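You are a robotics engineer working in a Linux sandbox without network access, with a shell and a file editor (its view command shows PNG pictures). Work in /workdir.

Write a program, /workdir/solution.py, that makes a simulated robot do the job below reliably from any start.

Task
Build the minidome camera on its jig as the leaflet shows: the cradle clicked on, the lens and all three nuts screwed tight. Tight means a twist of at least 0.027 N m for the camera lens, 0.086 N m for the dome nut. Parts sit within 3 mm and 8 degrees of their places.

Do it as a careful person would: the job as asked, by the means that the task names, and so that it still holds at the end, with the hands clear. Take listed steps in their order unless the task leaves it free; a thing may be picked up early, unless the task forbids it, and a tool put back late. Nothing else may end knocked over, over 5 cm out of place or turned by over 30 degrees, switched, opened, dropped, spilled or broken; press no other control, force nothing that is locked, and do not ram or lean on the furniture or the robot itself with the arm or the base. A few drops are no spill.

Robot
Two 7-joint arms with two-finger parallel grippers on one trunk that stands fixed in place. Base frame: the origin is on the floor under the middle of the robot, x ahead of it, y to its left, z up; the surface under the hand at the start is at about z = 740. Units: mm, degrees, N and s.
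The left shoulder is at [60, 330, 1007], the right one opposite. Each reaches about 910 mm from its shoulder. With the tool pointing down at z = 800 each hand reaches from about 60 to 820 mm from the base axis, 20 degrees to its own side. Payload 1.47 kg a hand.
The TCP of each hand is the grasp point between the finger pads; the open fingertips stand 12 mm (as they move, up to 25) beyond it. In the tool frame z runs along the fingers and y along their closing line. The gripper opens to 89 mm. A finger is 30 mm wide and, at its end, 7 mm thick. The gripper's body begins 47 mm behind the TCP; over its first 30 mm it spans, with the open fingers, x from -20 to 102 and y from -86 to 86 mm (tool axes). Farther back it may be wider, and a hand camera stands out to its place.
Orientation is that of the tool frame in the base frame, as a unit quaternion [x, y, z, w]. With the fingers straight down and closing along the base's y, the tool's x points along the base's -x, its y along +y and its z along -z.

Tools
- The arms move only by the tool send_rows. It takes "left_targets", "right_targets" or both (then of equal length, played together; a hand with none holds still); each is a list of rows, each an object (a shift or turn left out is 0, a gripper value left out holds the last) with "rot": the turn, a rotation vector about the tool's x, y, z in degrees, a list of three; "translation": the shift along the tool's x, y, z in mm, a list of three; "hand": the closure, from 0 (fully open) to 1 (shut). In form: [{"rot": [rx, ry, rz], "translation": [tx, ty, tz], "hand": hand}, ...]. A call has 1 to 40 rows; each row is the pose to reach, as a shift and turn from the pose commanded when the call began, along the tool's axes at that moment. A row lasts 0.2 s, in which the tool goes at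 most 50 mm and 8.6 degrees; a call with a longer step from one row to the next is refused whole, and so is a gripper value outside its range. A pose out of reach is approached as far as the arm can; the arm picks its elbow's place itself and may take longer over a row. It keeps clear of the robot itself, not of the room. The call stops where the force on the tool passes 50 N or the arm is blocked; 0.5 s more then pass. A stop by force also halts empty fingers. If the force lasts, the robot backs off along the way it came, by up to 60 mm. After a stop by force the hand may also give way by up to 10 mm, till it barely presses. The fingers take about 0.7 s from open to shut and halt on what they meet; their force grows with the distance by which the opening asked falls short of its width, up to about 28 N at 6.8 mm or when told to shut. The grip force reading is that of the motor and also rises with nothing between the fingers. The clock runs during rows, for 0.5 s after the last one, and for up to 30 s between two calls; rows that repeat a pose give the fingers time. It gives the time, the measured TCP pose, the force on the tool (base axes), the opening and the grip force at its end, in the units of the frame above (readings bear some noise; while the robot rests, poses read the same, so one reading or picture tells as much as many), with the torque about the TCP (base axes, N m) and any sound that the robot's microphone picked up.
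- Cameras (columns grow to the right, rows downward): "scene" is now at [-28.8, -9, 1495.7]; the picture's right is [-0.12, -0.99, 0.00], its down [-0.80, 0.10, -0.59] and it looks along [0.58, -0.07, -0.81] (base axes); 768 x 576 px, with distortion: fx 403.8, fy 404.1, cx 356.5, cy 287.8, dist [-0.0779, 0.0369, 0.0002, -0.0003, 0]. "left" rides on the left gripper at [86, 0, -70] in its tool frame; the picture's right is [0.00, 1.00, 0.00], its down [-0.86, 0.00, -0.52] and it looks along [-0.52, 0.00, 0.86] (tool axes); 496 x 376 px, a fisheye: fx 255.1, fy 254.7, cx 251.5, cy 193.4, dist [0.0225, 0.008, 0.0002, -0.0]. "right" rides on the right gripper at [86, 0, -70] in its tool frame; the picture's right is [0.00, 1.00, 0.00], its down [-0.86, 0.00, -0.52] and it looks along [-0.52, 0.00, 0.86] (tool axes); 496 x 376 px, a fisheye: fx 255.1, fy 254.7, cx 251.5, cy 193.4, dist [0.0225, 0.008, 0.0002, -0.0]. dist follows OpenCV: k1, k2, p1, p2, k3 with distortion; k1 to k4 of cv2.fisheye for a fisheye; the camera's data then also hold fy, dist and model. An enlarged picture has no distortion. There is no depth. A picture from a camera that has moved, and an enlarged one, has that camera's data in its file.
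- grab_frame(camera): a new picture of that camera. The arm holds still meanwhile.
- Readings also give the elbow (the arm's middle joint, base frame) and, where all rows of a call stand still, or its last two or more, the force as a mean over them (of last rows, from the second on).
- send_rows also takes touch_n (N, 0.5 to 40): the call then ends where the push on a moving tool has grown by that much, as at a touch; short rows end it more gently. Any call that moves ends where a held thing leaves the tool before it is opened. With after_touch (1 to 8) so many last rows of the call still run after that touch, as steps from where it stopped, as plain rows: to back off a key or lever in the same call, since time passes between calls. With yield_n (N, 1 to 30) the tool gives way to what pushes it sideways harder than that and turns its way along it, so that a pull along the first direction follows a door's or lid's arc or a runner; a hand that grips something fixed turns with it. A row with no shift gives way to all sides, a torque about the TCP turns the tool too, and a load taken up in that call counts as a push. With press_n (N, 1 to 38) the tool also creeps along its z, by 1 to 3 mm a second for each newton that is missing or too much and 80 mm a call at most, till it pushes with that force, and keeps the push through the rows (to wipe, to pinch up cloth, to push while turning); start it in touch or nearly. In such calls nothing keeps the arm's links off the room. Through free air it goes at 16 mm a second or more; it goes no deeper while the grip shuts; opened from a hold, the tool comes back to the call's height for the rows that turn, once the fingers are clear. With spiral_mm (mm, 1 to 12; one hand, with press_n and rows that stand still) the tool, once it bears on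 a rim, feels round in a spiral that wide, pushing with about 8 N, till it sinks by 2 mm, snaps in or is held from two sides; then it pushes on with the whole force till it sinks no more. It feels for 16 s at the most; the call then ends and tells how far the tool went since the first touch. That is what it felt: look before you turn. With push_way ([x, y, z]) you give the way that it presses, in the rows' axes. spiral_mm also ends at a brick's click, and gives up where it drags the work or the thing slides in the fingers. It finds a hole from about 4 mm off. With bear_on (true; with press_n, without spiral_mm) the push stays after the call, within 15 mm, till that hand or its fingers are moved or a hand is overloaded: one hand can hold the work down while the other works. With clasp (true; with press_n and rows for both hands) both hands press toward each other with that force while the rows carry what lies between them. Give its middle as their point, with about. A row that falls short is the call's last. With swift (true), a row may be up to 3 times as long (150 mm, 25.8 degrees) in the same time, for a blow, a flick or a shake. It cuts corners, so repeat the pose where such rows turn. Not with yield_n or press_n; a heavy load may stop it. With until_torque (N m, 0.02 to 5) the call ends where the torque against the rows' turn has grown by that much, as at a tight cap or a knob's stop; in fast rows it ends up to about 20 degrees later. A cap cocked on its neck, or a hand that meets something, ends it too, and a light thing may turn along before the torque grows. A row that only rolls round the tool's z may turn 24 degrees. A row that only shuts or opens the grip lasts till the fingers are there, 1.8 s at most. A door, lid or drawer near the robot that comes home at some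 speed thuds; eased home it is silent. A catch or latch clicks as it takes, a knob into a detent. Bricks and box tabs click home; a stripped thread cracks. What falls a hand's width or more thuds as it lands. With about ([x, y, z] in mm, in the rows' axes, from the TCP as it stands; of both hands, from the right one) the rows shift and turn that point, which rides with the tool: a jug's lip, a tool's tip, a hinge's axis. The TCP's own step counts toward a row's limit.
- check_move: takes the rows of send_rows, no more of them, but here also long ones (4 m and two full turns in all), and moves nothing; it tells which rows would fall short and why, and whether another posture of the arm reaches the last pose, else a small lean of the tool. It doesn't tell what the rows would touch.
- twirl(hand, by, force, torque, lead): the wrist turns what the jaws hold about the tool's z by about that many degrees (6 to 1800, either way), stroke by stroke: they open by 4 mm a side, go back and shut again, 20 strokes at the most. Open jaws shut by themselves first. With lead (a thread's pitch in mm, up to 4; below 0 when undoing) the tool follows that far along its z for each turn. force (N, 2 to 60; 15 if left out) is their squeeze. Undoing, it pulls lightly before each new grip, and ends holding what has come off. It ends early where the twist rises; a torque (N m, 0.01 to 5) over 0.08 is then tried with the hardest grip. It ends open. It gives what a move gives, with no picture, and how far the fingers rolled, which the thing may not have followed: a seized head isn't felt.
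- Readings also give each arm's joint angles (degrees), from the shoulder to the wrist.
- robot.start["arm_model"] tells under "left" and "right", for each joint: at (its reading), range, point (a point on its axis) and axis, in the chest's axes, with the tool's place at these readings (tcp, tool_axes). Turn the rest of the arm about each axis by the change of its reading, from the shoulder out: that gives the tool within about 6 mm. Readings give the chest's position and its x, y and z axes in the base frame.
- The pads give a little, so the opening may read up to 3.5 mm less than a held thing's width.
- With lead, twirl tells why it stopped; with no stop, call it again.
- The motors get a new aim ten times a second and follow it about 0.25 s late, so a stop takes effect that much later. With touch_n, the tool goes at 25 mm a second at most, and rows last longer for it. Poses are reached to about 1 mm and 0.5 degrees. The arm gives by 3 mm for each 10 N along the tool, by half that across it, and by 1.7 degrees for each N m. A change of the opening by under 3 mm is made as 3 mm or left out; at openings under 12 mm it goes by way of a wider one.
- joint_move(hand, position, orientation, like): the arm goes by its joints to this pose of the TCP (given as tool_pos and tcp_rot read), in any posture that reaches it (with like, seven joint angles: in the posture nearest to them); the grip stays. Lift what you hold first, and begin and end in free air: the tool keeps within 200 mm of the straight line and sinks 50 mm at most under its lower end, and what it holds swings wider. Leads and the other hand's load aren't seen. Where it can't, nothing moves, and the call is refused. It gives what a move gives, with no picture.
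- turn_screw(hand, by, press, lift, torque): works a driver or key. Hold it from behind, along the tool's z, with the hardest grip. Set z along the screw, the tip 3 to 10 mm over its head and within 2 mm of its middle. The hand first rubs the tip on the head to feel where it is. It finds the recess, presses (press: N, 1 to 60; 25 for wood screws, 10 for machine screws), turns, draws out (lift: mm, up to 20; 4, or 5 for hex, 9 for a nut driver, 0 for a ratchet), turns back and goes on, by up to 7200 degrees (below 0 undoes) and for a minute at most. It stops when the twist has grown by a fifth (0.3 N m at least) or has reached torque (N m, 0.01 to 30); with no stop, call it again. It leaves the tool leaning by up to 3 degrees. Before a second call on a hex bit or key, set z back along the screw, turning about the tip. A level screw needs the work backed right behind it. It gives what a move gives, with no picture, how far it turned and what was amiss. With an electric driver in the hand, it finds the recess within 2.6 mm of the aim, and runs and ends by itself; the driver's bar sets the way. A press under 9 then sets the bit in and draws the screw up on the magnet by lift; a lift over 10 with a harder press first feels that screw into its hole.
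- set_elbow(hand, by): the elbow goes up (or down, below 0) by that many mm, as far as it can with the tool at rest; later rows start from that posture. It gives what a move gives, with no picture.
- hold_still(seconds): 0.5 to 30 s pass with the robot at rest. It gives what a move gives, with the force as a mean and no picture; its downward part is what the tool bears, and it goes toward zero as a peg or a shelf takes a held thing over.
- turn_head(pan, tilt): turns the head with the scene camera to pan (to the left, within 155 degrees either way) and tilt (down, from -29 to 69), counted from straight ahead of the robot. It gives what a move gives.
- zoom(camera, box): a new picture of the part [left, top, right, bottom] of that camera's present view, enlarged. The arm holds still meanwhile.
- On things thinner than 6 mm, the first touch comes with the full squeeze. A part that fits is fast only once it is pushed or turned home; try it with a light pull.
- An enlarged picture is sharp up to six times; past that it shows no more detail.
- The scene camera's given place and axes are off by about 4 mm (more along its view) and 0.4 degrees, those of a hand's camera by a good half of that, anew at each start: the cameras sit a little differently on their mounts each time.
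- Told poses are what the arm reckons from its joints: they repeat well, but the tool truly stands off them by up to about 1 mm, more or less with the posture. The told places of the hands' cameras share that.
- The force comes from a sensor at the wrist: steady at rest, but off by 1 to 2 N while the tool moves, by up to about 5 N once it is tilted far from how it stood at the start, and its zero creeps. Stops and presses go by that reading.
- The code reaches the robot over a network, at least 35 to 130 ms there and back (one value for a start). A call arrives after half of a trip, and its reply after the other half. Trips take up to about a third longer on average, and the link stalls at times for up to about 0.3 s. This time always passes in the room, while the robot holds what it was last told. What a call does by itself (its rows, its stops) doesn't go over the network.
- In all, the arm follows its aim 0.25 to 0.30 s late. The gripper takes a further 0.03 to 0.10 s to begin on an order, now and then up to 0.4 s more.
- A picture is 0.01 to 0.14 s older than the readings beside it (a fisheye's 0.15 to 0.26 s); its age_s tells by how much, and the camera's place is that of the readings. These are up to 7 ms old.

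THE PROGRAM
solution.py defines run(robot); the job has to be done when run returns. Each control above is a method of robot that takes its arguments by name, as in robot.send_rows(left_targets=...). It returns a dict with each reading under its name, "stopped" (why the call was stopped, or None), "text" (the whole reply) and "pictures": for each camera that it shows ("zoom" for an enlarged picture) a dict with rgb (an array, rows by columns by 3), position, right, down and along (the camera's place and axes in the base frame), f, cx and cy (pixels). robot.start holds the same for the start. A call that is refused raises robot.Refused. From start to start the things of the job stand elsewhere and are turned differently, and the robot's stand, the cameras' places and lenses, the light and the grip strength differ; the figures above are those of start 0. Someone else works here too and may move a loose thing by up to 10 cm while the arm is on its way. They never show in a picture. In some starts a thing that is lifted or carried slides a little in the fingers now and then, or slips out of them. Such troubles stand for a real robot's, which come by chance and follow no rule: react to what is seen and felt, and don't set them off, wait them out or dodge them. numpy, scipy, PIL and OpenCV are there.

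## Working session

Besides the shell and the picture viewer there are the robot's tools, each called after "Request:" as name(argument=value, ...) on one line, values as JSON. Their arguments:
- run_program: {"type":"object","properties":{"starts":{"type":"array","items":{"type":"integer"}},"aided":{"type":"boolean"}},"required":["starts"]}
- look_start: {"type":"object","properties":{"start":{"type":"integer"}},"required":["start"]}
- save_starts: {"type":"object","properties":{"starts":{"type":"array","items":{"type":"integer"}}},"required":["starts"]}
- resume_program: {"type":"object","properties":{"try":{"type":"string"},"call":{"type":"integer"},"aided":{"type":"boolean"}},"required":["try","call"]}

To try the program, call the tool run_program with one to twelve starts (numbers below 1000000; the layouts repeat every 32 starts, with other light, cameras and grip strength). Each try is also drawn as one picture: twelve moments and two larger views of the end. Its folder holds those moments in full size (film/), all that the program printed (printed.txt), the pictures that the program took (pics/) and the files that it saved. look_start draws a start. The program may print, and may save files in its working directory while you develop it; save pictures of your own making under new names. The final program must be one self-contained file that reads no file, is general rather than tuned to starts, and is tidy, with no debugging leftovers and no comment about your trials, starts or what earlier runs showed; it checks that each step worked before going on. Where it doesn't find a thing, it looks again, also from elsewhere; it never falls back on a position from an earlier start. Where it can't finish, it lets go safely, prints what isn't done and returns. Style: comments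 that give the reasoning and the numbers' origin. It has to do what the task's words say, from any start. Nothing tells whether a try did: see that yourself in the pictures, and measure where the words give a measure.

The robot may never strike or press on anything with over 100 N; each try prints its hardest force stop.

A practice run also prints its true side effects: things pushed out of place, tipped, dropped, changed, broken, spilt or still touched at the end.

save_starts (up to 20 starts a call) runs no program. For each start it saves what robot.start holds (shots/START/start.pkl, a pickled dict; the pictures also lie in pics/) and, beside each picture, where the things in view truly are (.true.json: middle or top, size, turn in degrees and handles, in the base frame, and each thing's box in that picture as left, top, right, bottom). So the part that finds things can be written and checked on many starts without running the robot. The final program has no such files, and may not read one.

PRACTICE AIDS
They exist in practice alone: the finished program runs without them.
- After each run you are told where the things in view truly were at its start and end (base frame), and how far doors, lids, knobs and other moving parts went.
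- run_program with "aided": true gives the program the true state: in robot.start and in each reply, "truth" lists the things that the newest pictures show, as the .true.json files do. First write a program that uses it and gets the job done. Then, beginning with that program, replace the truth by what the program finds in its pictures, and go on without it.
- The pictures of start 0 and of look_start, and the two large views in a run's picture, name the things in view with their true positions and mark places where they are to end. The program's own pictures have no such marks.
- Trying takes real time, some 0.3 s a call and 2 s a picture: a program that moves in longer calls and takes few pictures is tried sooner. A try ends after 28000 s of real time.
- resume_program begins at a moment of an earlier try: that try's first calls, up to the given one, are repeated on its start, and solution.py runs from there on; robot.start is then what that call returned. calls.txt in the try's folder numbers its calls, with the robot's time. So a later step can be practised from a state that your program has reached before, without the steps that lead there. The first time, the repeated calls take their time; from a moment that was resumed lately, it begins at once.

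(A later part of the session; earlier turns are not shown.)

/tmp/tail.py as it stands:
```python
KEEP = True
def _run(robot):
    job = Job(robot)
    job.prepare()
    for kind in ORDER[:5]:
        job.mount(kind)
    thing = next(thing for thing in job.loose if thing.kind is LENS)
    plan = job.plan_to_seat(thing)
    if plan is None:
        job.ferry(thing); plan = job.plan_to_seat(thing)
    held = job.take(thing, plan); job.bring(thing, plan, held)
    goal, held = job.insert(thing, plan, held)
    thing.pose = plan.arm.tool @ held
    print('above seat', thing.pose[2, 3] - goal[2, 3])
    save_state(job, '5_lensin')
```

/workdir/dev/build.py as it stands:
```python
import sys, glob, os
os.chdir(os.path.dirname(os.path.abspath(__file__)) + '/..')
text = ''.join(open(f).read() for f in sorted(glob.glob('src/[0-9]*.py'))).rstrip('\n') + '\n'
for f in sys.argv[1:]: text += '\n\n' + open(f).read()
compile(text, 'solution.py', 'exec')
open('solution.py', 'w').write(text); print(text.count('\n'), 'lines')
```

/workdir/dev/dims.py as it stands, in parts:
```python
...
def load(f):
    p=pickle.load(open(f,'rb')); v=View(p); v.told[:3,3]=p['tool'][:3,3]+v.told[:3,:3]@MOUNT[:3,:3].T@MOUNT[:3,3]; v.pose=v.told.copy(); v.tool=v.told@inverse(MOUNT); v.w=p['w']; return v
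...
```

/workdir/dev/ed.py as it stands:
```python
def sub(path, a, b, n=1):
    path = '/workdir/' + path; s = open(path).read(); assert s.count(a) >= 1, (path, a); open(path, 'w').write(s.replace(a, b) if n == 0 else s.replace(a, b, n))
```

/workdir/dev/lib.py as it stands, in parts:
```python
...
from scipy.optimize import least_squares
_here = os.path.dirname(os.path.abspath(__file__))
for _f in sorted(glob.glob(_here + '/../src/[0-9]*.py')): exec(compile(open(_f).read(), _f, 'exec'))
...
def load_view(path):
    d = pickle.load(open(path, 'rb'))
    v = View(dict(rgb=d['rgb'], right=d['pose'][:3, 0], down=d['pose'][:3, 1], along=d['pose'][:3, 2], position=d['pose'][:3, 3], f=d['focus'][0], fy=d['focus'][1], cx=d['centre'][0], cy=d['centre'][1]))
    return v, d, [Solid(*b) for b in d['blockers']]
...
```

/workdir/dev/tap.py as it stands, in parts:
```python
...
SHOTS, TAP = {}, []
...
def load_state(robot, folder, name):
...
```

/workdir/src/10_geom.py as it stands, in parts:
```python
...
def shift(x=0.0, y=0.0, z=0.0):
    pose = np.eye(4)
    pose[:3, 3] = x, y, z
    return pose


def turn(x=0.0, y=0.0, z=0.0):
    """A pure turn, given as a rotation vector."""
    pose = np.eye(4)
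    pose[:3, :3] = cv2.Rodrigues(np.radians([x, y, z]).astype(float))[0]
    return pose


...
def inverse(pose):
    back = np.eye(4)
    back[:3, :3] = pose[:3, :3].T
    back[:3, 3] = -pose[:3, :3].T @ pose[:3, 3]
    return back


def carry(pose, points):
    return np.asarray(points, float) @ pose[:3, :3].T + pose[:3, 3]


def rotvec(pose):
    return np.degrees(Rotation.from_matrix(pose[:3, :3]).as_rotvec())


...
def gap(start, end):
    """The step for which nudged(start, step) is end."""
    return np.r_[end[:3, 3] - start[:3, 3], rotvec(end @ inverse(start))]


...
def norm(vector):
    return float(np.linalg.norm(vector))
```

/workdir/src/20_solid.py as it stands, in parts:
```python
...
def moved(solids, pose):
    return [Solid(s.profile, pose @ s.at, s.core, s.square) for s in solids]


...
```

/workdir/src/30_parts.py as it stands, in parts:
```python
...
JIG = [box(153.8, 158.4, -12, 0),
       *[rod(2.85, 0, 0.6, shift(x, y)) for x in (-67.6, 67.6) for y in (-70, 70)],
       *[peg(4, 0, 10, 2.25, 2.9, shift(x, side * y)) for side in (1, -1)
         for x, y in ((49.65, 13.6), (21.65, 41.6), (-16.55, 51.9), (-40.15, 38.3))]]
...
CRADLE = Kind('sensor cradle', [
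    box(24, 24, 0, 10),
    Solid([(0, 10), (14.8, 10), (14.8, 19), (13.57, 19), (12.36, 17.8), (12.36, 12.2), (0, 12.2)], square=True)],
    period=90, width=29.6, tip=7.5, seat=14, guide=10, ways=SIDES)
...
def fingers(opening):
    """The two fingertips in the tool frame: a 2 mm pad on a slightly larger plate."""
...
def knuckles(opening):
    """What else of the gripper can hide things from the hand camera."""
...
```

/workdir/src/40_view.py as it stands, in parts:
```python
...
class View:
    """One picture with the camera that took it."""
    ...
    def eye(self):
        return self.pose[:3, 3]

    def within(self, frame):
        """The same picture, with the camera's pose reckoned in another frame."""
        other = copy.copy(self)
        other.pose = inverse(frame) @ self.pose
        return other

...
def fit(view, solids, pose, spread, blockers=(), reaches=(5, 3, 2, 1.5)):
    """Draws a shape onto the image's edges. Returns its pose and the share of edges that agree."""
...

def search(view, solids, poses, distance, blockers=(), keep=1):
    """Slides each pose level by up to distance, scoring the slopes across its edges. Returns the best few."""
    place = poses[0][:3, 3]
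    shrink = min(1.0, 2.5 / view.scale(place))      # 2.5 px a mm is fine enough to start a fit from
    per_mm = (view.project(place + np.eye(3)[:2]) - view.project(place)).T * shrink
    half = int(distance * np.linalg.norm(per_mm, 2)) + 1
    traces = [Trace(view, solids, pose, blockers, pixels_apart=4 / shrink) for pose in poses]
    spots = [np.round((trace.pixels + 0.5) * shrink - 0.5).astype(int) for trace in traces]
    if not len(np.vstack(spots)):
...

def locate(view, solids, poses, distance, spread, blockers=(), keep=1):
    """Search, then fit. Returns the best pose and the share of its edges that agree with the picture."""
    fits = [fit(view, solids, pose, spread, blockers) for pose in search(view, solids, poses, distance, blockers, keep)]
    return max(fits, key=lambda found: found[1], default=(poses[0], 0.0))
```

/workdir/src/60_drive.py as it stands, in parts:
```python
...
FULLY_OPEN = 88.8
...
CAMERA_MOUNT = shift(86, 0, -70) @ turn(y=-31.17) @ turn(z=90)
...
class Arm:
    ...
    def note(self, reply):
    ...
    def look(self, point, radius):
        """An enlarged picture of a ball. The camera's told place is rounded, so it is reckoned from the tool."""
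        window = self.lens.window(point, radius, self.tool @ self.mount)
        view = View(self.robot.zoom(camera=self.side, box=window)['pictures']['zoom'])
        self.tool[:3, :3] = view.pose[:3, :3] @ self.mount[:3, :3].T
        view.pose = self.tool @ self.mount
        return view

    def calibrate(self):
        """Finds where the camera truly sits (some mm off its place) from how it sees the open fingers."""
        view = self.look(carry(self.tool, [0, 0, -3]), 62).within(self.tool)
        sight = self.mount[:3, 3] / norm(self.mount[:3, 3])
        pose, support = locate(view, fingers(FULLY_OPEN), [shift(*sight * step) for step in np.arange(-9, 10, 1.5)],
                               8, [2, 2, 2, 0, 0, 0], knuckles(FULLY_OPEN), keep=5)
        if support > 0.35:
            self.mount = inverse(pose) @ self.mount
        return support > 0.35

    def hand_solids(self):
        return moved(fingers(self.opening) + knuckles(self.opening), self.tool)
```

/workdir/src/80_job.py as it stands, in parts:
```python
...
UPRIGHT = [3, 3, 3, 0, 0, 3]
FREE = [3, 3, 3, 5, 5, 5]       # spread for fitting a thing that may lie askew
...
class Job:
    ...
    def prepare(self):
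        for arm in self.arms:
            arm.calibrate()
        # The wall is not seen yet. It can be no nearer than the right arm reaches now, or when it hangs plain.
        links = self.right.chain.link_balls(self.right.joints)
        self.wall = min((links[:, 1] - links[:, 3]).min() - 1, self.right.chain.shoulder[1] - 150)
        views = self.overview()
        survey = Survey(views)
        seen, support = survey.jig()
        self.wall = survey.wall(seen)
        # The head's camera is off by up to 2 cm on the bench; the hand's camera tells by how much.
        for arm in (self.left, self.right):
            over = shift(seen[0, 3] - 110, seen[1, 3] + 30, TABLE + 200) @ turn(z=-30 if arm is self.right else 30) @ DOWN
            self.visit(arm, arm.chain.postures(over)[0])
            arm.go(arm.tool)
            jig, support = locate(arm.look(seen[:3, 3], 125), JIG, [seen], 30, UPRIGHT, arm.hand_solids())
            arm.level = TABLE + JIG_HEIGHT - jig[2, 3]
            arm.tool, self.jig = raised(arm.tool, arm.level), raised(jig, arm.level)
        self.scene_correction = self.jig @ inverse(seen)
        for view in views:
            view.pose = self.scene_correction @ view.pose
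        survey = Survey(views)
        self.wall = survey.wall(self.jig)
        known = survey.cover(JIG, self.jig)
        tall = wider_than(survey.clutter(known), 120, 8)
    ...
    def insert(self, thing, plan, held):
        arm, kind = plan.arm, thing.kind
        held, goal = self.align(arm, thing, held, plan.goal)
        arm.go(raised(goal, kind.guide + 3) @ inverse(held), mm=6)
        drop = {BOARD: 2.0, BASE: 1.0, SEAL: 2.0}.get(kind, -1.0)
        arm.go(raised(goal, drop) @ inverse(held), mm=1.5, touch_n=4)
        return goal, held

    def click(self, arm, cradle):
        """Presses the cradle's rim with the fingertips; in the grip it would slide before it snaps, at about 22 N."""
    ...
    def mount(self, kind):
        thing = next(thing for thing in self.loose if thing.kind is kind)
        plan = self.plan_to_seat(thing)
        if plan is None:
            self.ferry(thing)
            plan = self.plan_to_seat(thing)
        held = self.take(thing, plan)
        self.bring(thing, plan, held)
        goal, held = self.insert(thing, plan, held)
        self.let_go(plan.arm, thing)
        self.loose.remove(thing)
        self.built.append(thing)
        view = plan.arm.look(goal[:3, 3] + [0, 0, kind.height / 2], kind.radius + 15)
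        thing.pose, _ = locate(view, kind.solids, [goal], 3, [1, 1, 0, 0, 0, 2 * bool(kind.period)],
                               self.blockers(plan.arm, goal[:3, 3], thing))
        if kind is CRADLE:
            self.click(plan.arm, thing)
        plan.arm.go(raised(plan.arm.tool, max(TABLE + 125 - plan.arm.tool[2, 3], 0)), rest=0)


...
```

View /workdir/pics/a.png

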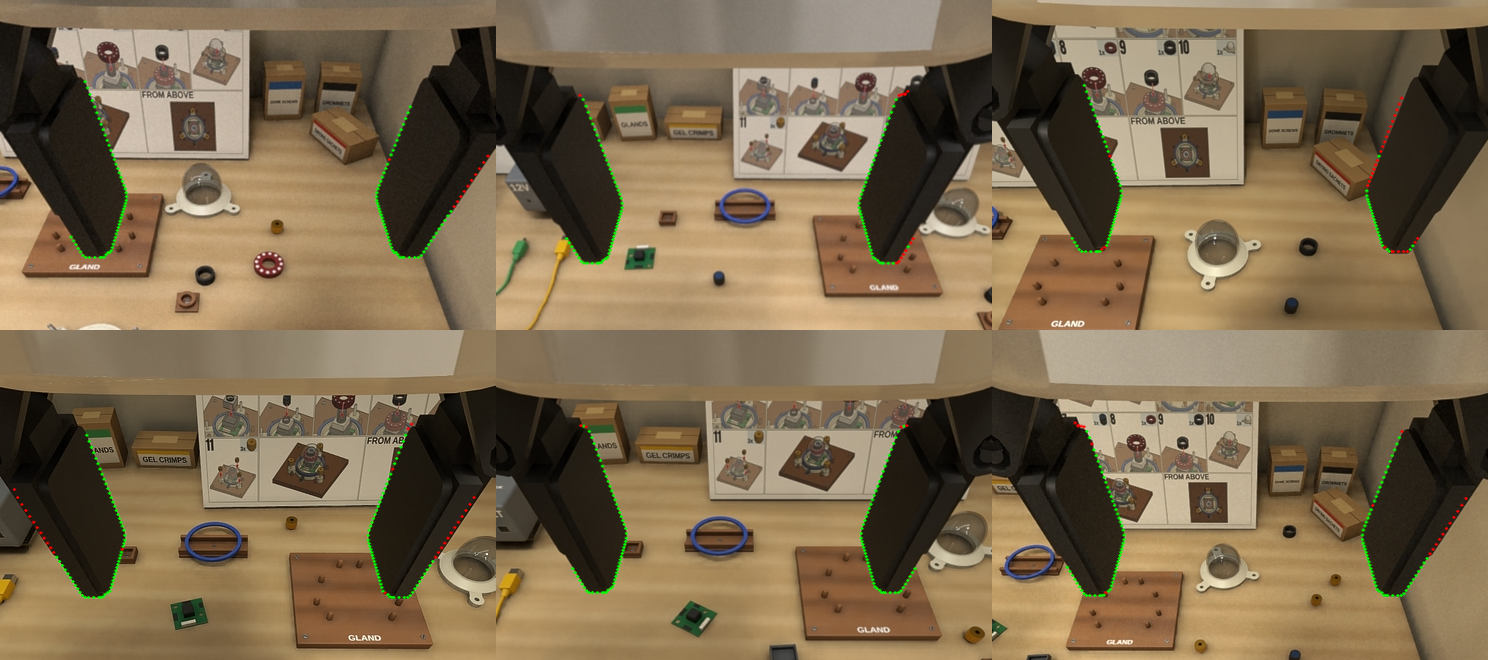

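```bash
cd /workdir && cat > /tmp/t.py <<'EOF'
exec(open('/workdir/dev/lib.py').read().replace("os.path.dirname(os.path.abspath(__file__))", "'/workdir/dev'"))
ims = []
for n, d in pickle.load(open('/tmp/fing.pkl', 'rb')):
    v = View.__new__(View); v.__dict__.update(d); v.silhouettes = True; v.pose = np.eye(4)
    t0 = time.time(); F = fingers(FULLY_OPEN); back = inverse(CAMERA_MOUNT); K = moved(knuckles(FULLY_OPEN), back)
    v.grain *= 3
    cands = search(v, F, [shift(z=z) @ back for z in np.arange(-12, 12.1, 1.5)], 11, K, keep=4)
    fits = [fit(v, F, p, [2, 2, 2, 0, 0, 1], K) for p in cands]
    best = max(fits, key=lambda f: f[1])
    print(n, '%.1fs' % (time.time() - t0), (CAMERA_MOUNT @ best[0])[:3, 3], gap(back, best[0])[[0,1,2,5]], '%.2f' % best[1], 'others', [(round(norm(p[:3, 3] - best[0][:3, 3]), 1), round(s, 2)) for p, s in fits])
EOF
python3 /tmp/t.py
```

```text
009_start2/v001 0.4s [ 1.36 -4.21  0.  ] [-4.21 -1.17 -0.7   0.07] 0.82 others [(0.0, 0.82), (0.0, 0.82), (0.0, 0.82), (0.0, 0.82)]
009_start2/v002 0.4s [ 1.72 -2.13 -1.55] [-2.13 -0.67 -2.21  0.08] 0.90 others [(0.0, 0.9), (0.0, 0.9), (0.0, 0.9), (0.0, 0.9)]
009_start9/v001 0.4s [ 1.23 -0.69 -0.97] [-0.69 -0.55 -1.47 -0.03] 0.93 others [(0.0, 0.93), (0.0, 0.93), (0.0, 0.92), (0.0, 0.93)]
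009_start9/v002 0.4s [-0.06  0.78 -1.4 ] [ 0.78  0.77 -1.17  0.21] 0.89 others [(0.0, 0.89), (0.0, 0.89), (0.0, 0.89), (0.0, 0.89)]
012_start14/v001 0.4s [ 2.55 -1.36 -6.62] [-1.36  1.24 -6.99  0.04] 0.94 others [(0.0, 0.94), (0.0, 0.94), (0.0, 0.94), (0.0, 0.94)]
012_start14/v002 0.4s [-0.21  1.11 -0.96] [ 1.11  0.67 -0.71 -0.1 ] 0.92 others [(0.0, 0.92), (0.0, 0.92), (0.0, 0.92), (0.0, 0.92)]
012_start15/v001 0.4s [-0.06 -1.66 -5.96] [-1.66  3.14 -5.07  0.31] 0.88 others [(0.0, 0.88), (0.0, 0.88), (0.0, 0.88), (0.0, 0.88)]
012_start15/v002 0.4s [ 3.25  0.39 -2.57] [ 0.39 -1.45 -3.88  0.23] 0.81 others [(0.0, 0.81), (0.0, 0.81), (0.0, 0.81), (0.0, 0.81)]
006_start0left 0.4s [-1.09 -0.04 -0.09] [-0.04  0.98  0.49  0.03] 0.96 others [(0.0, 0.96), (0.0, 0.96), (0.0, 0.96), (0.0, 0.96)]
006_start0right 0.4s [ 1.02 -1.38 -1.  ] [-1.38 -0.35 -1.38  0.14] 0.88 others [(0.0, 0.87), (0.0, 0.88), (0.0, 0.87), (0.0, 0.88)]
006_start10left 0.4s [ 2.29 -0.51 -2.49] [-0.51 -0.67 -3.32 -0.  ] 0.88 others [(0.0, 0.88), (0.0, 0.88), (0.0, 0.88), (3.8, 0.58)]
006_start10right 0.4s [-3.51  0.41  3.07] [0.41 1.42 4.44 0.01] 0.89 others [(0.0, 0.89), (0.0, 0.89), (0.0, 0.89), (0.0, 0.89)]
006_start12left 0.4s [ 0.92 -0.12 -1.6 ] [-0.12  0.04 -1.84 -0.08] 0.95 others [(0.0, 0.95), (0.0, 0.95), (0.0, 0.95), (0.0, 0.95)]
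006_start12right 0.4s [2.95 1.5  1.14] [ 1.5  -3.11 -0.55  0.13] 0.77 others [(0.0, 0.76), (0.0, 0.76), (0.0, 0.76), (0.0, 0.77)]
006_start13left 0.4s [ 2.09  1.16 -4.09] [ 1.16  0.33 -4.58 -0.13] 0.89 others [(0.0, 0.89), (0.0, 0.89), (0.0, 0.89), (0.0, 0.89)]
006_start13right 0.4s [ 2.26 -2.44 -0.45] [-2.44 -1.7  -1.55 -0.11] 0.94 others [(0.0, 0.94), (0.0, 0.94), (0.0, 0.93), (2.4, 0.71)]
006_start14left 0.4s [-0.21  1.11 -0.95] [ 1.11  0.67 -0.7  -0.1 ] 0.95 others [(0.0, 0.95), (0.0, 0.95), (0.0, 0.95), (0.0, 0.95)]
006_start14right 0.4s [ 2.56 -1.36 -6.62] [-1.36  1.24 -6.99  0.04] 0.94 others [(0.0, 0.94), (0.0, 0.94), (0.0, 0.94), (0.0, 0.94)]
006_start33left 0.4s [-1.99  0.2  -1.42] [ 0.2   2.44 -0.18 -0.11] 0.91 others [(0.0, 0.91), (0.0, 0.91), (0.0, 0.9), (0.0, 0.91)]
006_start33right 0.4s [-0.07 -1.68 -1.35] [-1.68  0.75 -1.12 -0.  ] 0.93 others [(0.0, 0.93), (0.0, 0.93), (0.0, 0.93), (0.0, 0.93)]
006_start35left 0.4s [ 3.14 -0.73  0.45] [-0.73 -2.92 -1.24 -0.16] 0.83 others [(0.0, 0.83), (0.0, 0.83), (0.0, 0.83), (0.0, 0.83)]
006_start35right 0.4s [-1.69 -2.59  4.63] [-2.59 -0.96  4.84  0.08] 0.85 others [(0.0, 0.85), (0.0, 0.85), (0.0, 0.85), (0.0, 0.85)]
006_start38left 0.4s [-0.51  0.29  1.51] [ 0.29 -0.35  1.56  0.21] 0.93 others [(0.0, 0.93), (0.0, 0.93), (0.0, 0.93), (0.0, 0.93)]
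006_start38right 0.4s [-2.08  1.04  2.1 ] [ 1.04  0.69  2.88 -0.01] 0.92 others [(0.0, 0.92), (0.0, 0.92), (0.0, 0.92), (0.0, 0.92)]
006_start4left 0.4s [-3.06 -1.11  0.88] [-1.11  2.16  2.34 -0.03] 0.93 others [(0.0, 0.93), (0.0, 0.93), (0.0, 0.93), (0.0, 0.93)]
006_start4right 0.4s [ 0.3  -0.48  1.83] [-0.48 -1.21  1.41 -0.15] 0.84 others [(0.0, 0.84), (0.0, 0.84), (0.0, 0.84), (0.0, 0.84)]
006_start43left 0.4s [-1.52 -1.03  5.37] [-1.03 -1.48  5.38  0.05] 0.85 others [(0.0, 0.85), (0.0, 0.85), (0.0, 0.85), (0.0, 0.85)]
006_start43right 0.4s [ 3.9  -0.09 -2.88] [-0.09 -1.84 -4.48  0.03] 0.87 others [(0.0, 0.87), (0.0, 0.87), (0.0, 0.87), (0.0, 0.87)]
006_start5left 0.4s [-0.56 -1.35  1.61] [-1.35 -0.36  1.67  0.23] 0.86 others [(0.0, 0.86), (0.0, 0.86), (0.0, 0.86), (0.0, 0.86)]
006_start5right 0.4s [ 2.88 -0.48 -5.8 ] [-0.48  0.54 -6.46  0.11] 0.87 others [(0.0, 0.87), (0.0, 0.87), (0.0, 0.87), (0.0, 0.87)]
006_start8left 0.4s [-2.26 -0.22  3.03] [-0.22  0.37  3.77 -0.01] 0.90 others [(0.0, 0.9), (0.0, 0.9), (0.0, 0.9), (0.0, 0.9)]
006_start8right 0.4s [-0.82  2.27 -0.11] [2.27 0.76 0.32 0.12] 0.88 others [(0.0, 0.88), (0.0, 0.88), (0.0, 0.88), (0.0, 0.88)]
```

```bash
cd /workdir && python3 - <<'EOF'
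import sys; sys.path.insert(0, 'dev'); from ed import sub
s = open('src/60_drive.py').read()
a = s.index("        view = self.look(carry(self.tool, [0, 0, -3]), 62).within(self.tool)"); b = s.index("    def hand_solids")
s = s[:a] + '''        view = self.look(carry(self.tool, [0, 0, -3]), 62)
        view.pose, view.silhouettes, view.grain = np.eye(4), True, 3 * view.grain
        tool = inverse(CAMERA_MOUNT)
        tool, support = locate(view, fingers(FULLY_OPEN), [shift(z=z) @ tool for z in np.arange(-12, 13, 1.5)], 11,
                               [2, 2, 2, 0, 0, 1], moved(knuckles(FULLY_OPEN), tool), keep=6)
        if support > 0.6:
            self.mount = inverse(tool)
        return support > 0.6

''' + s[b:]
open('src/60_drive.py', 'w').write(s)
sub('src/80_job.py', """        for arm in self.arms:
            arm.calibrate()
""", "")
sub('src/80_job.py', """            jig, support = locate(arm.look(seen[:3, 3], 125), JIG, [seen], 30, UPRIGHT, arm.hand_solids())
""", """            arm.calibrate()
            jig, support = locate(arm.look(seen[:3, 3], 125), JIG, [seen], 30, UPRIGHT, arm.hand_solids(), keep=5)
""")
sub('src/40_view.py', "def locate(view, solids, poses, distance, spread, blockers=(), keep=1):", "def locate(view, solids, poses, distance, spread, blockers=(), keep=3):")
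sub('dev/tap.py', "blockers=(), keep=1):", "blockers=(), keep=3):")
sub('src/80_job.py', "        if kind is CRADLE:\n            self.click(plan.arm, thing)\n", "        if kind is CRADLE:\n            self.click(plan.arm, thing)\n")
EOF
python3 dev/build.py dev/tap.py /tmp/tail.py
```

```text
1419 lines
```

Request:
run_program(starts=[14,15])

```text
start 14: the program ran to its end; ended at 238 s after 150 calls; force stops 0; side effects: md lens is still touched; picture: runs/013_start14/film.png
truly, at the start (base frame, mm): dome base middle [506.0, -128.0, 756.0], turned -32.0 degrees; blue sealing ring middle [798.0, 101.0, 754.0], turned -90.0 degrees; camera board middle [695.0, 259.0, 746.0], turned 92.0 degrees; sensor block middle [452.0, 100.0, 750.0], turned 121.0 degrees; infrared ring middle [642.0, -326.0, 744.0], turned 173.0 degrees; lens hood middle [622.0, -243.0, 745.0], turned 145.0 degrees; dome cover middle [772.0, -221.0, 768.0], turned 30.0 degrees; sensor cradle middle [501.0, 161.0, 749.0], turned 63.0 degrees; camera lens middle [649.0, 138.0, 749.0], turned -24.0 degrees; dome nut middle [511.0, -317.0, 747.0], turned -81.0 degrees; dome nut middle [483.0, -382.0, 747.0], turned 40.0 degrees; dome nut middle [709.0, -340.0, 747.0], turned -114.0 degrees
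truly, at the end (base frame, mm): dome base middle [701.0, -88.0, 768.0], turned -90.0 degrees; blue sealing ring middle [698.0, -90.0, 766.0], turned -90.0 degrees; camera board middle [699.0, -88.0, 770.0], turned -90.0 degrees; sensor block middle [700.0, -87.0, 788.0], turned 90.0 degrees; infrared ring middle [642.0, -326.0, 744.0], turned 173.0 degrees; lens hood middle [622.0, -243.0, 745.0], turned 145.0 degrees; dome cover middle [772.0, -221.0, 768.0], turned 30.0 degrees; sensor cradle middle [699.0, -88.0, 776.0], turned 0.0 degrees; camera lens middle [700.0, -87.0, 805.0], turned -32.0 degrees; dome nut middle [511.0, -317.0, 747.0], turned -81.0 degrees; dome nut middle [483.0, -382.0, 747.0], turned 40.0 degrees; dome nut middle [709.0, -340.0, 747.0], turned -114.0 degrees; leaflet middle [976.0, -91.0, 873.0], turned -91.0 degrees; drying sachet carton middle [928.0, -464.0, 757.0], turned -152.0 degrees
oved [ 0.41 -0.09 -6.35 -9.46] | z free [-0.  0. -0.] 0.73
  130   208s l 2 rows  -> [649.0, 137.9, 786.8] F[0.0, -0.2, -0.3] Tz0.010 w31.3/0 
  131   210s l 6 rows {'touch_n': 6} -> [648.9, 138.3, 769.7] F[0.0, -0.2, -0.2] Tz0.010 w31.3/0 
  132   211s l 1 rows hand 0.91  -> [648.8, 139.0, 769.8] F[0.1, -0.3, -0.2] Tz0.000 w16.0/18 
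  133   213s l 9 rows  -> [559.3, 60.3, 779.3] F[0.0, -0.1, -0.2] Tz0.000 w16.0/18 
  134   216s l 8 rows {'touch_n': 3} -> [560.3, 60.6, 769.4] F[0.1, -0.2, 0.0] Tz0.010 w16.0/18 stopped in row 7 (left hand): TOUCH
  135   217s l 1 rows hand 0.66  -> [560.2, 60.6, 769.4] F[-0.1, -0.3, -0.1] Tz0.000 w30.0/0 
  136   218s l 4 rows  -> [559.7, 60.4, 796.3] F[0.0, -0.1, -0.5] Tz0.010 w30.0/0 
  137   219s l 2 rows  -> [559.8, 60.8, 856.0] F[0.0, 0.0, -0.4] Tz0.010 w30.0/0 
   plan right tilt 0 0.0s yaw -148 -> -163 goal [698.91 -88.02 794.3 ] [38. 37. -0. 80.  0. 62.  6.]
  138   222s l joint_move  dq 1 -> [349.6, 329.7, 1180.3] F[0.1, -0.1, -0.1] Tz0.000 w30.0/0 
  139   224s r joint_move  dq 1 -> [560.6, 60.6, 870.2] F[0.0, 0.1, 0.1] Tz0.020 w38.0/0 
  140   225s r 1 rows hand 0.66  -> [560.6, 60.4, 870.2] F[0.0, 0.3, 0.1] Tz0.030 w30.0/0 
      fit 141 lens [560.52  60.29 740.  ] yaw 1.8 lean 0.0 sup 0.81 | moved [-0.17  0.25  0.    0.12] | z free [-0.26 -0.15 -0.67] 0.82
  142   228s r 4 rows  -> [560.5, 60.2, 792.4] F[-0.1, 0.3, 0.1] Tz0.020 w30.0/0 
      fit 143 lens [561.17  60.78 740.  ] yaw 4.7 lean 0.0 sup 0.41 | moved [0.65 0.49 0.   2.86] | z free [-1.14 -0.65 -1.41] 0.73
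      fit 143 lens [560.13  60.08 738.61] yaw 4.3 lean 0.4 sup 0.74 | moved [-0.39 -0.2  -8.39  2.49] | z free [0. 0. 0.] 0.74
  144   229s r 1 rows  -> [559.8, 60.5, 785.9] F[-0.1, 0.1, 0.5] Tz0.020 w30.0/0 
  145   230s r 5 rows {'touch_n': 6} -> [560.7, 60.1, 769.8] F[-0.4, 0.1, 0.3] Tz0.010 w30.0/0 
  146   232s r 1 rows hand 0.91  -> [560.6, 60.0, 769.8] F[-0.6, 0.2, 0.1] Tz0.010 w16.0/19 
  147   235s r 12 rows  -> [699.5, -88.4, 843.0] F[-0.1, 0.3, 0.0] Tz0.010 w16.0/19 
      fit 148 lens [-0.51 -0.22 30.34] yaw -132.6 lean 0.3 sup 0.53 | moved [0.07 0.37 0.   0.  ] | z free [-0.02 -0.    0.02] 0.54
      fit 148 block [699.27 -87.79 778.2 ] yaw 1.9 lean 0.0 sup 0.76 | moved [0.36 0.23 0.   0.25] | z free [-0.74 -0.22 -1.04] 0.82
  149   236s r 3 rows  -> [699.4, -88.3, 831.9] F[-0.3, 0.1, -0.1] Tz0.010 w16.0/20 
  150   238s r 6 rows {'touch_n': 4} -> [699.4, -87.0, 825.3] F[-0.7, 0.2, 1.7] Tz0.010 w16.0/19 
above seat -0.18839622634698117

start 15: the program ran to its end; ended at 59 s after 31 calls; force stops 0; side effects: none; picture: runs/013_start15/film.png
truly, at the start (base frame, mm): dome base middle [409.0, -13.0, 756.0], turned -54.0 degrees; blue sealing ring middle [748.0, 151.0, 754.0], turned -90.0 degrees; camera board middle [625.0, 176.0, 746.0], turned -74.0 degrees; sensor block middle [391.0, 184.0, 750.0], turned -137.0 degrees; infrared ring middle [383.0, -158.0, 744.0], turned -162.0 degrees; lens hood middle [713.0, -337.0, 745.0], turned -11.0 degrees; dome cover middle [707.0, -202.0, 768.0], turned -42.0 degrees; sensor cradle middle [498.0, 140.0, 749.0], turned 20.0 degrees; camera lens middle [610.0, -304.0, 749.0], turned -178.0 degrees; dome nut middle [473.0, -206.0, 747.0], turned 77.0 degrees; dome nut middle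 [549.0, -257.0, 747.0], turned 126.0 degrees; dome nut middle [797.0, 34.0, 747.0], turned -136.0 degrees
truly, at the end (base frame, mm): dome base middle [416.0, -17.0, 756.0], turned -56.0 degrees; blue sealing ring middle [748.0, 151.0, 754.0], turned -90.0 degrees; camera board middle [625.0, 176.0, 746.0], turned -74.0 degrees; sensor block middle [391.0, 184.0, 750.0], turned -137.0 degrees; infrared ring middle [383.0, -158.0, 744.0], turned -162.0 degrees; lens hood middle [713.0, -337.0, 745.0], turned -11.0 degrees; dome cover middle [707.0, -202.0, 768.0], turned -42.0 degrees; sensor cradle middle [498.0, 140.0, 749.0], turned 20.0 degrees; camera lens middle [610.0, -304.0, 749.0], turned -178.0 degrees; dome nut middle [473.0, -206.0, 747.0], turned 77.0 degrees; dome nut middle [549.0, -257.0, 747.0], turned 126.0 degrees; dome nut middle [797.0, 34.0, 747.0], turned -136.0 degrees; leaflet middle [942.0, -34.0, 873.0], turned -88.0 degrees
it 17 jig [650.07 -38.72 751.28] yaw -0.2 lean 0.0 sup 0.91 | moved [-7.78  7.47 -0.72 -0.11] | z free [-0. -0.  0.] 0.91
   18    26s l joint_move  dq 2 -> [349.8, 329.8, 1179.8] F[-0.8, 0.2, 0.2] Tz0.000 w88.8/0 
   19    28s r joint_move  dq 1 -> [547.3, -15.6, 939.8] F[0.1, 0.0, 0.1] Tz-0.010 w88.8/0 
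   20    29s r 2 rows  -> [547.9, -16.3, 939.9] F[0.0, -0.2, 0.0] Tz0.000 w88.8/0 
      fit 21 other [-1.71 40.42 99.26] yaw -89.6 lean 31.2 sup 0.88 | moved [-1.71  3.06 -5.15  0.38] | z free [ 0. -0. -0.] 0.88
      fit 22 jig [650.77 -38.2  752.91] yaw -0.2 lean 0.0 sup 0.86 | moved [-7.08  8.    0.91 -0.1 ] | z free [-0.  0.  0.] 0.86
== 0_base after call 22 cpu 20
   plan right tilt 0 0.0s yaw -145 -> 180 goal [648.42 -38.19 752.  ] [ 42.   9.  -0. 124.  -0.  46.   7.]
   23    46s r joint_move  dq 2 -> [412.2, -9.5, 860.6] F[0.0, 0.0, 0.0] Tz0.000 w88.8/0 
   24    47s r 1 rows hand 0.00  -> [412.4, -9.4, 860.7] F[-0.1, -0.1, 0.1] Tz0.010 w88.8/0 
      fit 25 base [408.33 -14.92 740.  ] yaw 35.5 lean 0.0 sup 0.68 | moved [-0.45 -2.46  0.    0.09] | z free [-0.42 -0.57 -1.9 ] 0.87
   26    49s r 4 rows  -> [411.5, -12.3, 794.8] F[-0.2, -0.2, 0.1] Tz0.000 w88.8/0 
      fit 27 base [408.38 -14.05 740.  ] yaw 35.2 lean 0.0 sup 0.57 | moved [ 0.05  0.87  0.   -0.24] | z free [-0.58 -0.99 -1.69] 0.81
      fit 27 base [407.8  -15.09 738.28] yaw 35.5 lean 0.4 sup 0.85 | moved [-0.53 -0.17 -8.72  0.03] | z free [0.03 0.02 0.04] 0.84
   28    54s r 1 rows  -> [410.8, -12.7, 787.7] F[-0.2, -0.2, -0.2] Tz0.000 w88.8/0 
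   29    56s r 8 rows {'touch_n': 6} -> [411.7, -12.5, 760.5] F[-0.2, 0.0, 0.0] Tz0.010 w88.8/0 
   30    58s r 1 rows hand 0.14  -> [411.7, -12.5, 760.6] F[-0.2, -0.1, 0.0] Tz-0.010 w84.0/28 
   31    59s r 12 rows  -> [509.3, -22.2, 798.1] F[-0.4, 0.2, 0.2] Tz0.000 w76.4/0 stopped in row 5 (right hand): the held thing left the tool; the commanded pose is now the measured one
Traceback (most recent call last):
  File "solution.py", line 1401, in run
    try: _run(TAP[0])
         ~~~~^^^^^^^^
  File "solution.py", line 1410, in _run
    job.mount(kind)
    ~~~~~~~~~^^^^^^
  File "solution.py", line 1391, in mount
    return _mount(self, kind)
  File "solution.py", line 1312, in mount
    self.bring(thing, plan, held)
    ~~~~~~~~~~^^^^^^^^^^^^^^^^^^^
  File "solution.py", line 1245, in bring
    raise Trouble(stopped)
<run_path>.Trouble: stopped in row 5 (right hand): the held thing left the tool; the commanded pose is now the measured one
```

```bash
cd /workdir && cut -c1-150 runs/013_start14/printed.txt | grep -E "fit|==" | sed 's/moved.*| z/z/' | head -50; cat > /tmp/tail.py <<'EOF'
KEEP = True
VERBOSE = True
def _run(robot):
    job = load_state(robot.real, '013_start14', '5_lensin'); robot = TAP[0]
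    arm = job.right
    def shot(name):
        v = arm.look(carry(arm.tool, [0, 0, 25]), 22); cv2.imwrite(name + '.jpg', v.rgb[::-1, ::-1, ::-1])
    shot('s0')
    for k in range(6):
        arm.note(robot.twirl(hand='right', by=360, force=15, lead=0.5, torque=0.05)); shot('s%d' % (k + 1))
EOF
python3 dev/build.py dev/tap.py /tmp/tail.py
```

```text
      fit 15 other [  1.13  38.08 103.75] yaw -90.1 lean 31.2 sup 0.95 | z free [-0. -0. -0.] 0.95
      fit 16 jig [700.54 -88.6  751.29] yaw 0.0 lean 0.0 sup 0.87 | z free [ 0. -0. -0.] 0.87
      fit 20 other [-1.38 38.57 97.41] yaw -89.9 lean 31.2 sup 0.91 | z free [ 0. -0. -0.] 0.91
      fit 21 jig [699.81 -87.74 752.84] yaw -0.0 lean 0.0 sup 0.84 | z free [-0.01  0.01  0.03] 0.84
== 0_base after call 21 cpu 18
      fit 24 base [ 504.53 -129.68  740.  ] yaw 57.7 lean 0.0 sup 0.63 | z free [-0.36 -0.45 -1.95] 0.87
      fit 24 base [ 504.12 -130.2   737.93] yaw 57.7 lean 0.2 sup 0.87 | z free [0. 0. 0.] 0.87
      fit 26 base [ 504.08 -129.77  737.93] yaw 57.6 lean 0.2 sup 0.86 | z free [-0.05 -0.08 -0.14] 0.86
      fit 31 base [-4.4  -0.12 20.27] yaw 113.1 lean 0.4 sup 0.81 | z free [ 0.04  0.   -0.04] 0.81
      fit 31 jig [699.73 -87.4  752.  ] yaw 0.1 lean 0.0 sup 0.43 | z free [0.01 0.05 0.09] 0.43
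      fit 36 base [698.55 -88.81 752.  ] yaw 0.2 lean 0.0 sup 0.52 | z free [-0.82  0.05 -1.81] 0.85
== 1_ring after call 37 cpu 24
      fit 41 ring [797.74 101.54 752.  ] yaw 1.5 lean 0.0 sup 0.78 | z free [ 0.26  0.15 -0.73] 0.81
      fit 43 ring [798.27 101.87 752.  ] yaw 1.4 lean 0.0 sup 0.66 | z free [-0.01 -0.07  0.16] 0.68
      fit 48 ring [ -7.66 -37.78  25.04] yaw -120.7 lean 16.2 sup 0.59 | z free [ 0.67  0.51 -1.39] 0.82
      fit 48 base [698.43 -88.45 752.  ] yaw 0.2 lean 0.0 sup 0.85 | z free [ 0.07  0.26 -0.41] 0.87
      fit 53 ring [697.25 -89.57 764.  ] yaw 0.2 lean 0.0 sup 0.73 | z free [ 0.24  0.18 -0.61] 0.81
== 2_board after call 54 cpu 25
      fit 57 board [695.32 259.3  740.  ] yaw -177.7 lean 0.0 sup 0.74 | z free [ 0.14 -0.    0.32] 0.73
      fit 59 board [695.01 258.99 740.  ] yaw -177.6 lean 0.0 sup 0.71 | z free [-0.52  0.02 -0.99] 0.85
      fit 71 board [560.36  60.63 740.  ] yaw -177.7 lean 0.0 sup 0.69 | z free [-1.36 -0.05 -2.5 ] 0.88
      fit 73 board [560.36  60.65 740.  ] yaw -177.9 lean 0.0 sup 0.56 | z free [-1.61  0.11 -2.85] 0.86
      fit 73 board [559.28  60.79 737.83] yaw -177.9 lean 0.7 sup 0.88 | z free [-0.01  0.   -0.02] 0.88
      fit 79 board [ 0.89  0.   30.94] yaw -57.3 lean 0.2 sup 0.87 | z free [-0.48  0.08  0.6 ] 0.85
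      fit 79 base [698.3  -88.66 752.  ] yaw 0.7 lean 0.0 sup 0.55 | z free [ 0.7   0.44 -1.65] 0.77
      fit 84 board [697.41 -88.44 764.  ] yaw 0.0 lean 0.0 sup 0.45 | z free [ 1.47  0.09 -2.8 ] 0.87
== 3_cradle after call 85 cpu 30
      fit 88 cradle [500.8  160.85 740.  ] yaw 63.0 lean 0.0 sup 0.70 | z free [-0.39 -0.51 -1.55] 0.91
      fit 90 cradle [500.87 161.17 740.  ] yaw 63.1 lean 0.0 sup 0.44 | z free [-0.66 -0.8  -1.39] 0.79
      fit 90 cradle [500.26 160.44 738.65] yaw 63.0 lean 0.8 sup 0.79 | z free [0. 0. 0.] 0.79
      fit 95 cradle [ 0.57  0.03 31.71] yaw -158.2 lean 0.3 sup 0.62 | z free [-0.4  -0.01  0.33] 0.64
      fit 95 board [698.51 -88.79 764.  ] yaw -0.7 lean 0.0 sup 0.55 | z free [-1.47  0.14 -2.59] 0.66
      fit 100 cradle [697.81 -88.71 766.  ] yaw -0.2 lean 0.0 sup 0.74 | z free [-0.15  0.   -0.17] 0.75
== 4_block after call 107 cpu 31
      fit 110 block [452.39 100.38 740.  ] yaw 30.6 lean 0.0 sup 0.93 | z free [-0.37 -0.24 -0.96] 0.93
      fit 112 block [453.1 100.6 740. ] yaw 31.6 lean 0.0 sup 0.59 | z free [-1.   -0.58 -1.5 ] 0.76
      fit 112 block [452.01  99.95 738.45] yaw 30.5 lean 0.2 sup 0.90 | z free [-0. -0. -0.] 0.90
      fit 117 block [ 0.09 -0.03 32.71] yaw 40.5 lean 0.4 sup 0.66 | z free [-0.12 -0.    0.12] 0.66
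      fit 117 cradle [697.53 -88.18 766.  ] yaw 0.4 lean 0.0 sup 0.55 | z free [-1.09  0.26 -1.85] 0.76
      fit 122 block [698.91 -88.02 778.2 ] yaw 1.7 lean 0.0 sup 0.74 | z free [-0.94 -0.02 -1.33] 0.87
      fit 127 lens [648.72 138.4  740.  ] yaw 1.7 lean 0.0 sup 0.78 | z free [ 0.31 -0.05  0.73] 0.80
      fit 129 lens [648.48 138.39 740.  ] yaw 0.3 lean 0.0 sup 0.62 | z free [ 0.31 -0.06  0.36] 0.68
      fit 129 lens [649.13 138.32 740.65] yaw -7.8 lean 0.4 sup 0.74 | z free [-0.  0. -0.] 0.73
      fit 141 lens [560.52  60.29 740.  ] yaw 1.8 lean 0.0 sup 0.81 | z free [-0.26 -0.15 -0.67] 0.82
      fit 143 lens [561.17  60.78 740.  ] yaw 4.7 lean 0.0 sup 0.41 | z free [-1.14 -0.65 -1.41] 0.73
      fit 143 lens [560.13  60.08 738.61] yaw 4.3 lean 0.4 sup 0.74 | z free [0. 0. 0.] 0.74
      fit 148 lens [-0.51 -0.22 30.34] yaw -132.6 lean 0.3 sup 0.53 | z free [-0.02 -0.    0.02] 0.54
      fit 148 block [699.27 -87.79 778.2 ] yaw 1.9 lean 0.0 sup 0.76 | z free [-0.74 -0.22 -1.04] 0.82
1414 lines
```

Request:
resume_program(try="013_start14", call=150)

```text
start 14: the program ran to its end; ended at 356 s after 13 calls; force stops 0; side effects: none; picture: runs/014_start14/film.png
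truly, at the start (base frame, mm): dome base middle [506.0, -128.0, 756.0], turned -32.0 degrees; blue sealing ring middle [798.0, 101.0, 754.0], turned -90.0 degrees; camera board middle [695.0, 259.0, 746.0], turned 92.0 degrees; sensor block middle [452.0, 100.0, 750.0], turned 121.0 degrees; infrared ring middle [642.0, -326.0, 744.0], turned 173.0 degrees; lens hood middle [622.0, -243.0, 745.0], turned 145.0 degrees; dome cover middle [772.0, -221.0, 768.0], turned 30.0 degrees; sensor cradle middle [501.0, 161.0, 749.0], turned 63.0 degrees; camera lens middle [649.0, 138.0, 749.0], turned -24.0 degrees; dome nut middle [511.0, -317.0, 747.0], turned -81.0 degrees; dome nut middle [483.0, -382.0, 747.0], turned 40.0 degrees; dome nut middle [709.0, -340.0, 747.0], turned -114.0 degrees
truly, at the end (base frame, mm): dome base middle [700.0, -88.0, 768.0], turned -90.0 degrees; blue sealing ring middle [697.0, -89.0, 766.0], turned -91.0 degrees; camera board middle [698.0, -88.0, 770.0], turned -93.0 degrees; sensor block middle [698.0, -88.0, 788.0], turned 86.0 degrees; infrared ring middle [642.0, -326.0, 744.0], turned 173.0 degrees; lens hood middle [622.0, -243.0, 745.0], turned 145.0 degrees; dome cover middle [772.0, -221.0, 768.0], turned 30.0 degrees; sensor cradle middle [698.0, -88.0, 776.0], turned -3.0 degrees; camera lens middle [698.0, -88.0, 803.0], turned -36.0 degrees; dome nut middle [511.0, -317.0, 747.0], turned -81.0 degrees; dome nut middle [483.0, -382.0, 747.0], turned 40.0 degrees; dome nut middle [709.0, -340.0, 747.0], turned -114.0 degrees; leaflet middle [976.0, -91.0, 873.0], turned -91.0 degrees; drying sachet carton middle [928.0, -464.0, 757.0], turned -152.0 degrees
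  152   266s r twirl {'by': 360, 'force': 15, 'lead': 0.5, 'torque': 0.05} -> [699.0, -86.7, 824.8] F[-0.3, 0.3, 0.2] Tz0.020 w24.8/0  fingers rolled=360.0 strokes=4
       left_mean force: [0.07, -0.08, -0.23] | right_mean force: [-0.15, 0.35, 0.17] | fingers rolled: 360.0 | strokes: 4
  154   293s r twirl {'by': 360, 'force': 15, 'lead': 0.5, 'torque': 0.05} -> [697.9, -86.6, 825.0] F[-0.2, 0.4, 0.2] Tz0.000 w24.8/0  fingers rolled=360.0 strokes=4
       left_mean force: [0.13, -0.11, -0.24] | right_mean force: [-0.25, 0.31, 0.19] | fingers rolled: 360.0 | strokes: 4
  156   321s r twirl {'by': 360, 'force': 15, 'lead': 0.5, 'torque': 0.05} -> [696.4, -87.2, 825.7] F[-0.1, 0.5, 0.2] Tz0.010 w24.8/0  fingers rolled=360.0 strokes=4
       left_mean force: [0.15, -0.03, -0.16] | right_mean force: [-0.01, 0.44, 0.22] | fingers rolled: 360.0 | strokes: 4
  158   332s r twirl {'by': 360, 'force': 15, 'lead': 0.5, 'torque': 0.05} -> [696.7, -87.2, 825.6] F[-0.2, 0.4, -0.2] Tz0.010 w24.8/0 the twist at the wrist rose to the torque asked for fingers rolled=10.0 strokes=2
       left_mean force: [0.16, -0.02, -0.13] | right_mean force: [-0.31, 0.45, -0.21] | fingers rolled: 10.0 | strokes: 2
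  160   344s r twirl {'by': 360, 'force': 15, 'lead': 0.5, 'torque': 0.05} -> [696.7, -87.4, 825.7] F[-0.2, 0.4, -0.1] Tz0.010 w24.8/0 the twist at the wrist rose to the torque asked for fingers rolled=1.0 strokes=2
       left_mean force: [0.21, 0.08, -0.18] | right_mean force: [-0.19, 0.43, -0.07] | fingers rolled: 1.0 | strokes: 2
  162   356s r twirl {'by': 360, 'force': 15, 'lead': 0.5, 'torque': 0.05} -> [696.6, -87.6, 825.6] F[-0.4, 0.4, 0.1] Tz0.010 w24.8/0 the twist at the wrist rose to the torque asked for fingers rolled=1.0 strokes=2
       left_mean force: [0.26, 0.13, -0.16] | right_mean force: [-0.3, 0.51, 0.07] | fingers rolled: 1.0 | strokes: 2
```

```bash
cd /workdir
cat > /tmp/t.py <<'EOF'
exec(open('/workdir/dev/lib.py').read().replace("os.path.dirname(os.path.abspath(__file__))", "'/workdir/dev'"))
for f in sorted(glob.glob('/workdir/runs/013*/v0[12]?_jig.pkl') + glob.glob('/workdir/runs/009*/v0[12]?_jig.pkl')):
    v, d, b = load_view(f)
    p, s = fit(v, JIG, d['at'], FREE, b, (3, 2, 1.5, 1.5))
    tcp = (v.pose @ inverse(CAMERA_MOUNT))[:3, 3]
    n = p[:3, 2]; z = p[2, 3] - (n[:2] @ (tcp[:2] - p[:2, 3])) / n[2]
    print(f[14:], d['at'][:3, 3], p[:3, 3], rotvec(p), '%.2f' % s, 'z under tcp %.2f' % z)
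EOF
python3 /tmp/t.py
cat > /tmp/tail.py <<'EOF'
def _run(robot):
    job = load_state(robot.real, '013_start14', '5_lensin'); robot = TAP[0]
    arm = job.right
    for t in (0.08, 0.12, 0.18, 0.27, 0.4, 0.6):
        arm.note(robot.twirl(hand='right', by=90, force=15, lead=0.5, torque=t))
EOF
python3 dev/build.py dev/tap.py /tmp/tail.py
```

```text
009_start2/v017_jig.pkl [650.46 -38.74 751.99] [649.96 -39.   752.92] [-0.05  0.39 -0.16] 0.93 z under tcp 753.61
009_start2/v021_jig.pkl [650.77 -39.93 750.65] [650.66 -39.79 750.97] [-0.13  0.24 -0.22] 0.87 z under tcp 751.33
009_start9/v017_jig.pkl [650.69 -39.36 751.64] [650.15 -39.55 752.69] [-0.02  0.46 -0.18] 0.92 z under tcp 753.59
009_start9/v022_jig.pkl [649.32 -40.87 750.27] [649.35 -40.67 750.51] [-0.38  0.31 -0.17] 0.88 z under tcp 750.86
013_start14/v016_jig.pkl [700.54 -88.6  751.29] [700.08 -88.74 752.34] [-0.13  0.5  -0.02] 0.91 z under tcp 753.12
013_start14/v021_jig.pkl [699.81 -87.74 752.84] [699.7  -87.66 752.79] [-0.19  0.32 -0.1 ] 0.84 z under tcp 753.20
013_start15/v017_jig.pkl [650.07 -38.72 751.28] [649.65 -38.98 752.16] [-0.1   0.39 -0.22] 0.93 z under tcp 752.79
013_start15/v022_jig.pkl [650.77 -38.2  752.91] [651.26 -38.31 752.61] [-0.11  0.15 -0.3 ] 0.88 z under tcp 752.84
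1409 lines
```

Request:
resume_program(try="014_start14", call=158)

```text
start 14: the program ran to its end; ended at 409 s after 6 calls; force stops 0; side effects: none; picture: runs/015_start14/film.png
truly, at the start (base frame, mm): dome base middle [506.0, -128.0, 756.0], turned -32.0 degrees; blue sealing ring middle [798.0, 101.0, 754.0], turned -90.0 degrees; camera board middle [695.0, 259.0, 746.0], turned 92.0 degrees; sensor block middle [452.0, 100.0, 750.0], turned 121.0 degrees; infrared ring middle [642.0, -326.0, 744.0], turned 173.0 degrees; lens hood middle [622.0, -243.0, 745.0], turned 145.0 degrees; dome cover middle [772.0, -221.0, 768.0], turned 30.0 degrees; sensor cradle middle [501.0, 161.0, 749.0], turned 63.0 degrees; camera lens middle [649.0, 138.0, 749.0], turned -24.0 degrees; dome nut middle [511.0, -317.0, 747.0], turned -81.0 degrees; dome nut middle [483.0, -382.0, 747.0], turned 40.0 degrees; dome nut middle [709.0, -340.0, 747.0], turned -114.0 degrees
truly, at the end (base frame, mm): dome base middle [700.0, -89.0, 768.0], turned -91.0 degrees; blue sealing ring middle [697.0, -90.0, 766.0], turned -91.0 degrees; camera board middle [698.0, -88.0, 770.0], turned -93.0 degrees; sensor block middle [698.0, -88.0, 788.0], turned 85.0 degrees; lens hood middle [622.0, -243.0, 745.0], turned 145.0 degrees; dome cover middle [772.0, -221.0, 768.0], turned 30.0 degrees; sensor cradle middle [698.0, -88.0, 776.0], turned -3.0 degrees; camera lens middle [698.0, -88.0, 803.0], turned -36.0 degrees; leaflet middle [976.0, -91.0, 873.0], turned -91.0 degrees; dome screw carton middle [1038.0, -364.0, 777.0], turned -87.0 degrees; drying sachet carton middle [928.0, -464.0, 757.0], turned -152.0 degrees
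  151   344s r twirl {'by': 90, 'force': 15, 'lead': 0.5, 'torque': 0.08} -> [696.9, -87.7, 825.6] F[-0.1, 0.8, -0.2] Tz0.000 w24.8/0 the twist at the wrist rose to the torque asked for fingers rolled=1.0 strokes=2
       left_mean force: [0.21, 0.08, -0.19] | right_mean force: [-0.29, 0.75, -0.12] | fingers rolled: 1.0 | strokes: 2
  152   356s r twirl {'by': 90, 'force': 15, 'lead': 0.5, 'torque': 0.12} -> [696.9, -87.6, 825.6] F[-0.3, 0.5, 0.2] Tz0.020 w24.8/0 the twist at the wrist rose to the torque asked for fingers rolled=1.0 strokes=2
       left_mean force: [0.26, 0.08, -0.15] | right_mean force: [-0.31, 0.56, 0.2] | fingers rolled: 1.0 | strokes: 2
  153   368s r twirl {'by': 90, 'force': 15, 'lead': 0.5, 'torque': 0.18} -> [697.0, -87.8, 825.5] F[-0.5, 0.2, 0.4] Tz0.000 w24.8/0 the twist at the wrist rose to the torque asked for fingers rolled=10.0 strokes=2
       left_mean force: [0.23, 0.06, -0.12] | right_mean force: [-0.46, 0.16, 0.28] | fingers rolled: 10.0 | strokes: 2
  154   377s r twirl {'by': 90, 'force': 15, 'lead': 0.5, 'torque': 0.27} -> [696.9, -87.9, 825.7] F[-0.4, 0.4, 0.0] Tz0.010 w24.8/0  fingers rolled=90.0 strokes=2
       left_mean force: [0.18, 0.09, -0.17] | right_mean force: [-0.4, 0.44, 0.25] | fingers rolled: 90.0 | strokes: 2
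  155   390s r twirl {'by': 90, 'force': 15, 'lead': 0.5, 'torque': 0.4} -> [696.9, -88.0, 826.3] F[-0.5, 0.4, 0.3] Tz0.010 w24.8/0  fingers rolled=90.0 strokes=2
       left_mean force: [0.19, 0.13, -0.24] | right_mean force: [-0.49, 0.39, 0.29] | fingers rolled: 90.0 | strokes: 2
  156   409s r twirl {'by': 90, 'force': 15, 'lead': 0.5, 'torque': 0.6} -> [696.9, -88.2, 826.4] F[-0.3, 0.5, 0.3] Tz0.010 w24.8/0  fingers rolled=90.0 strokes=2
       left_mean force: [0.11, 0.14, -0.23] | right_mean force: [-0.37, 0.52, 0.34] | fingers rolled: 90.0 | strokes: 2
```

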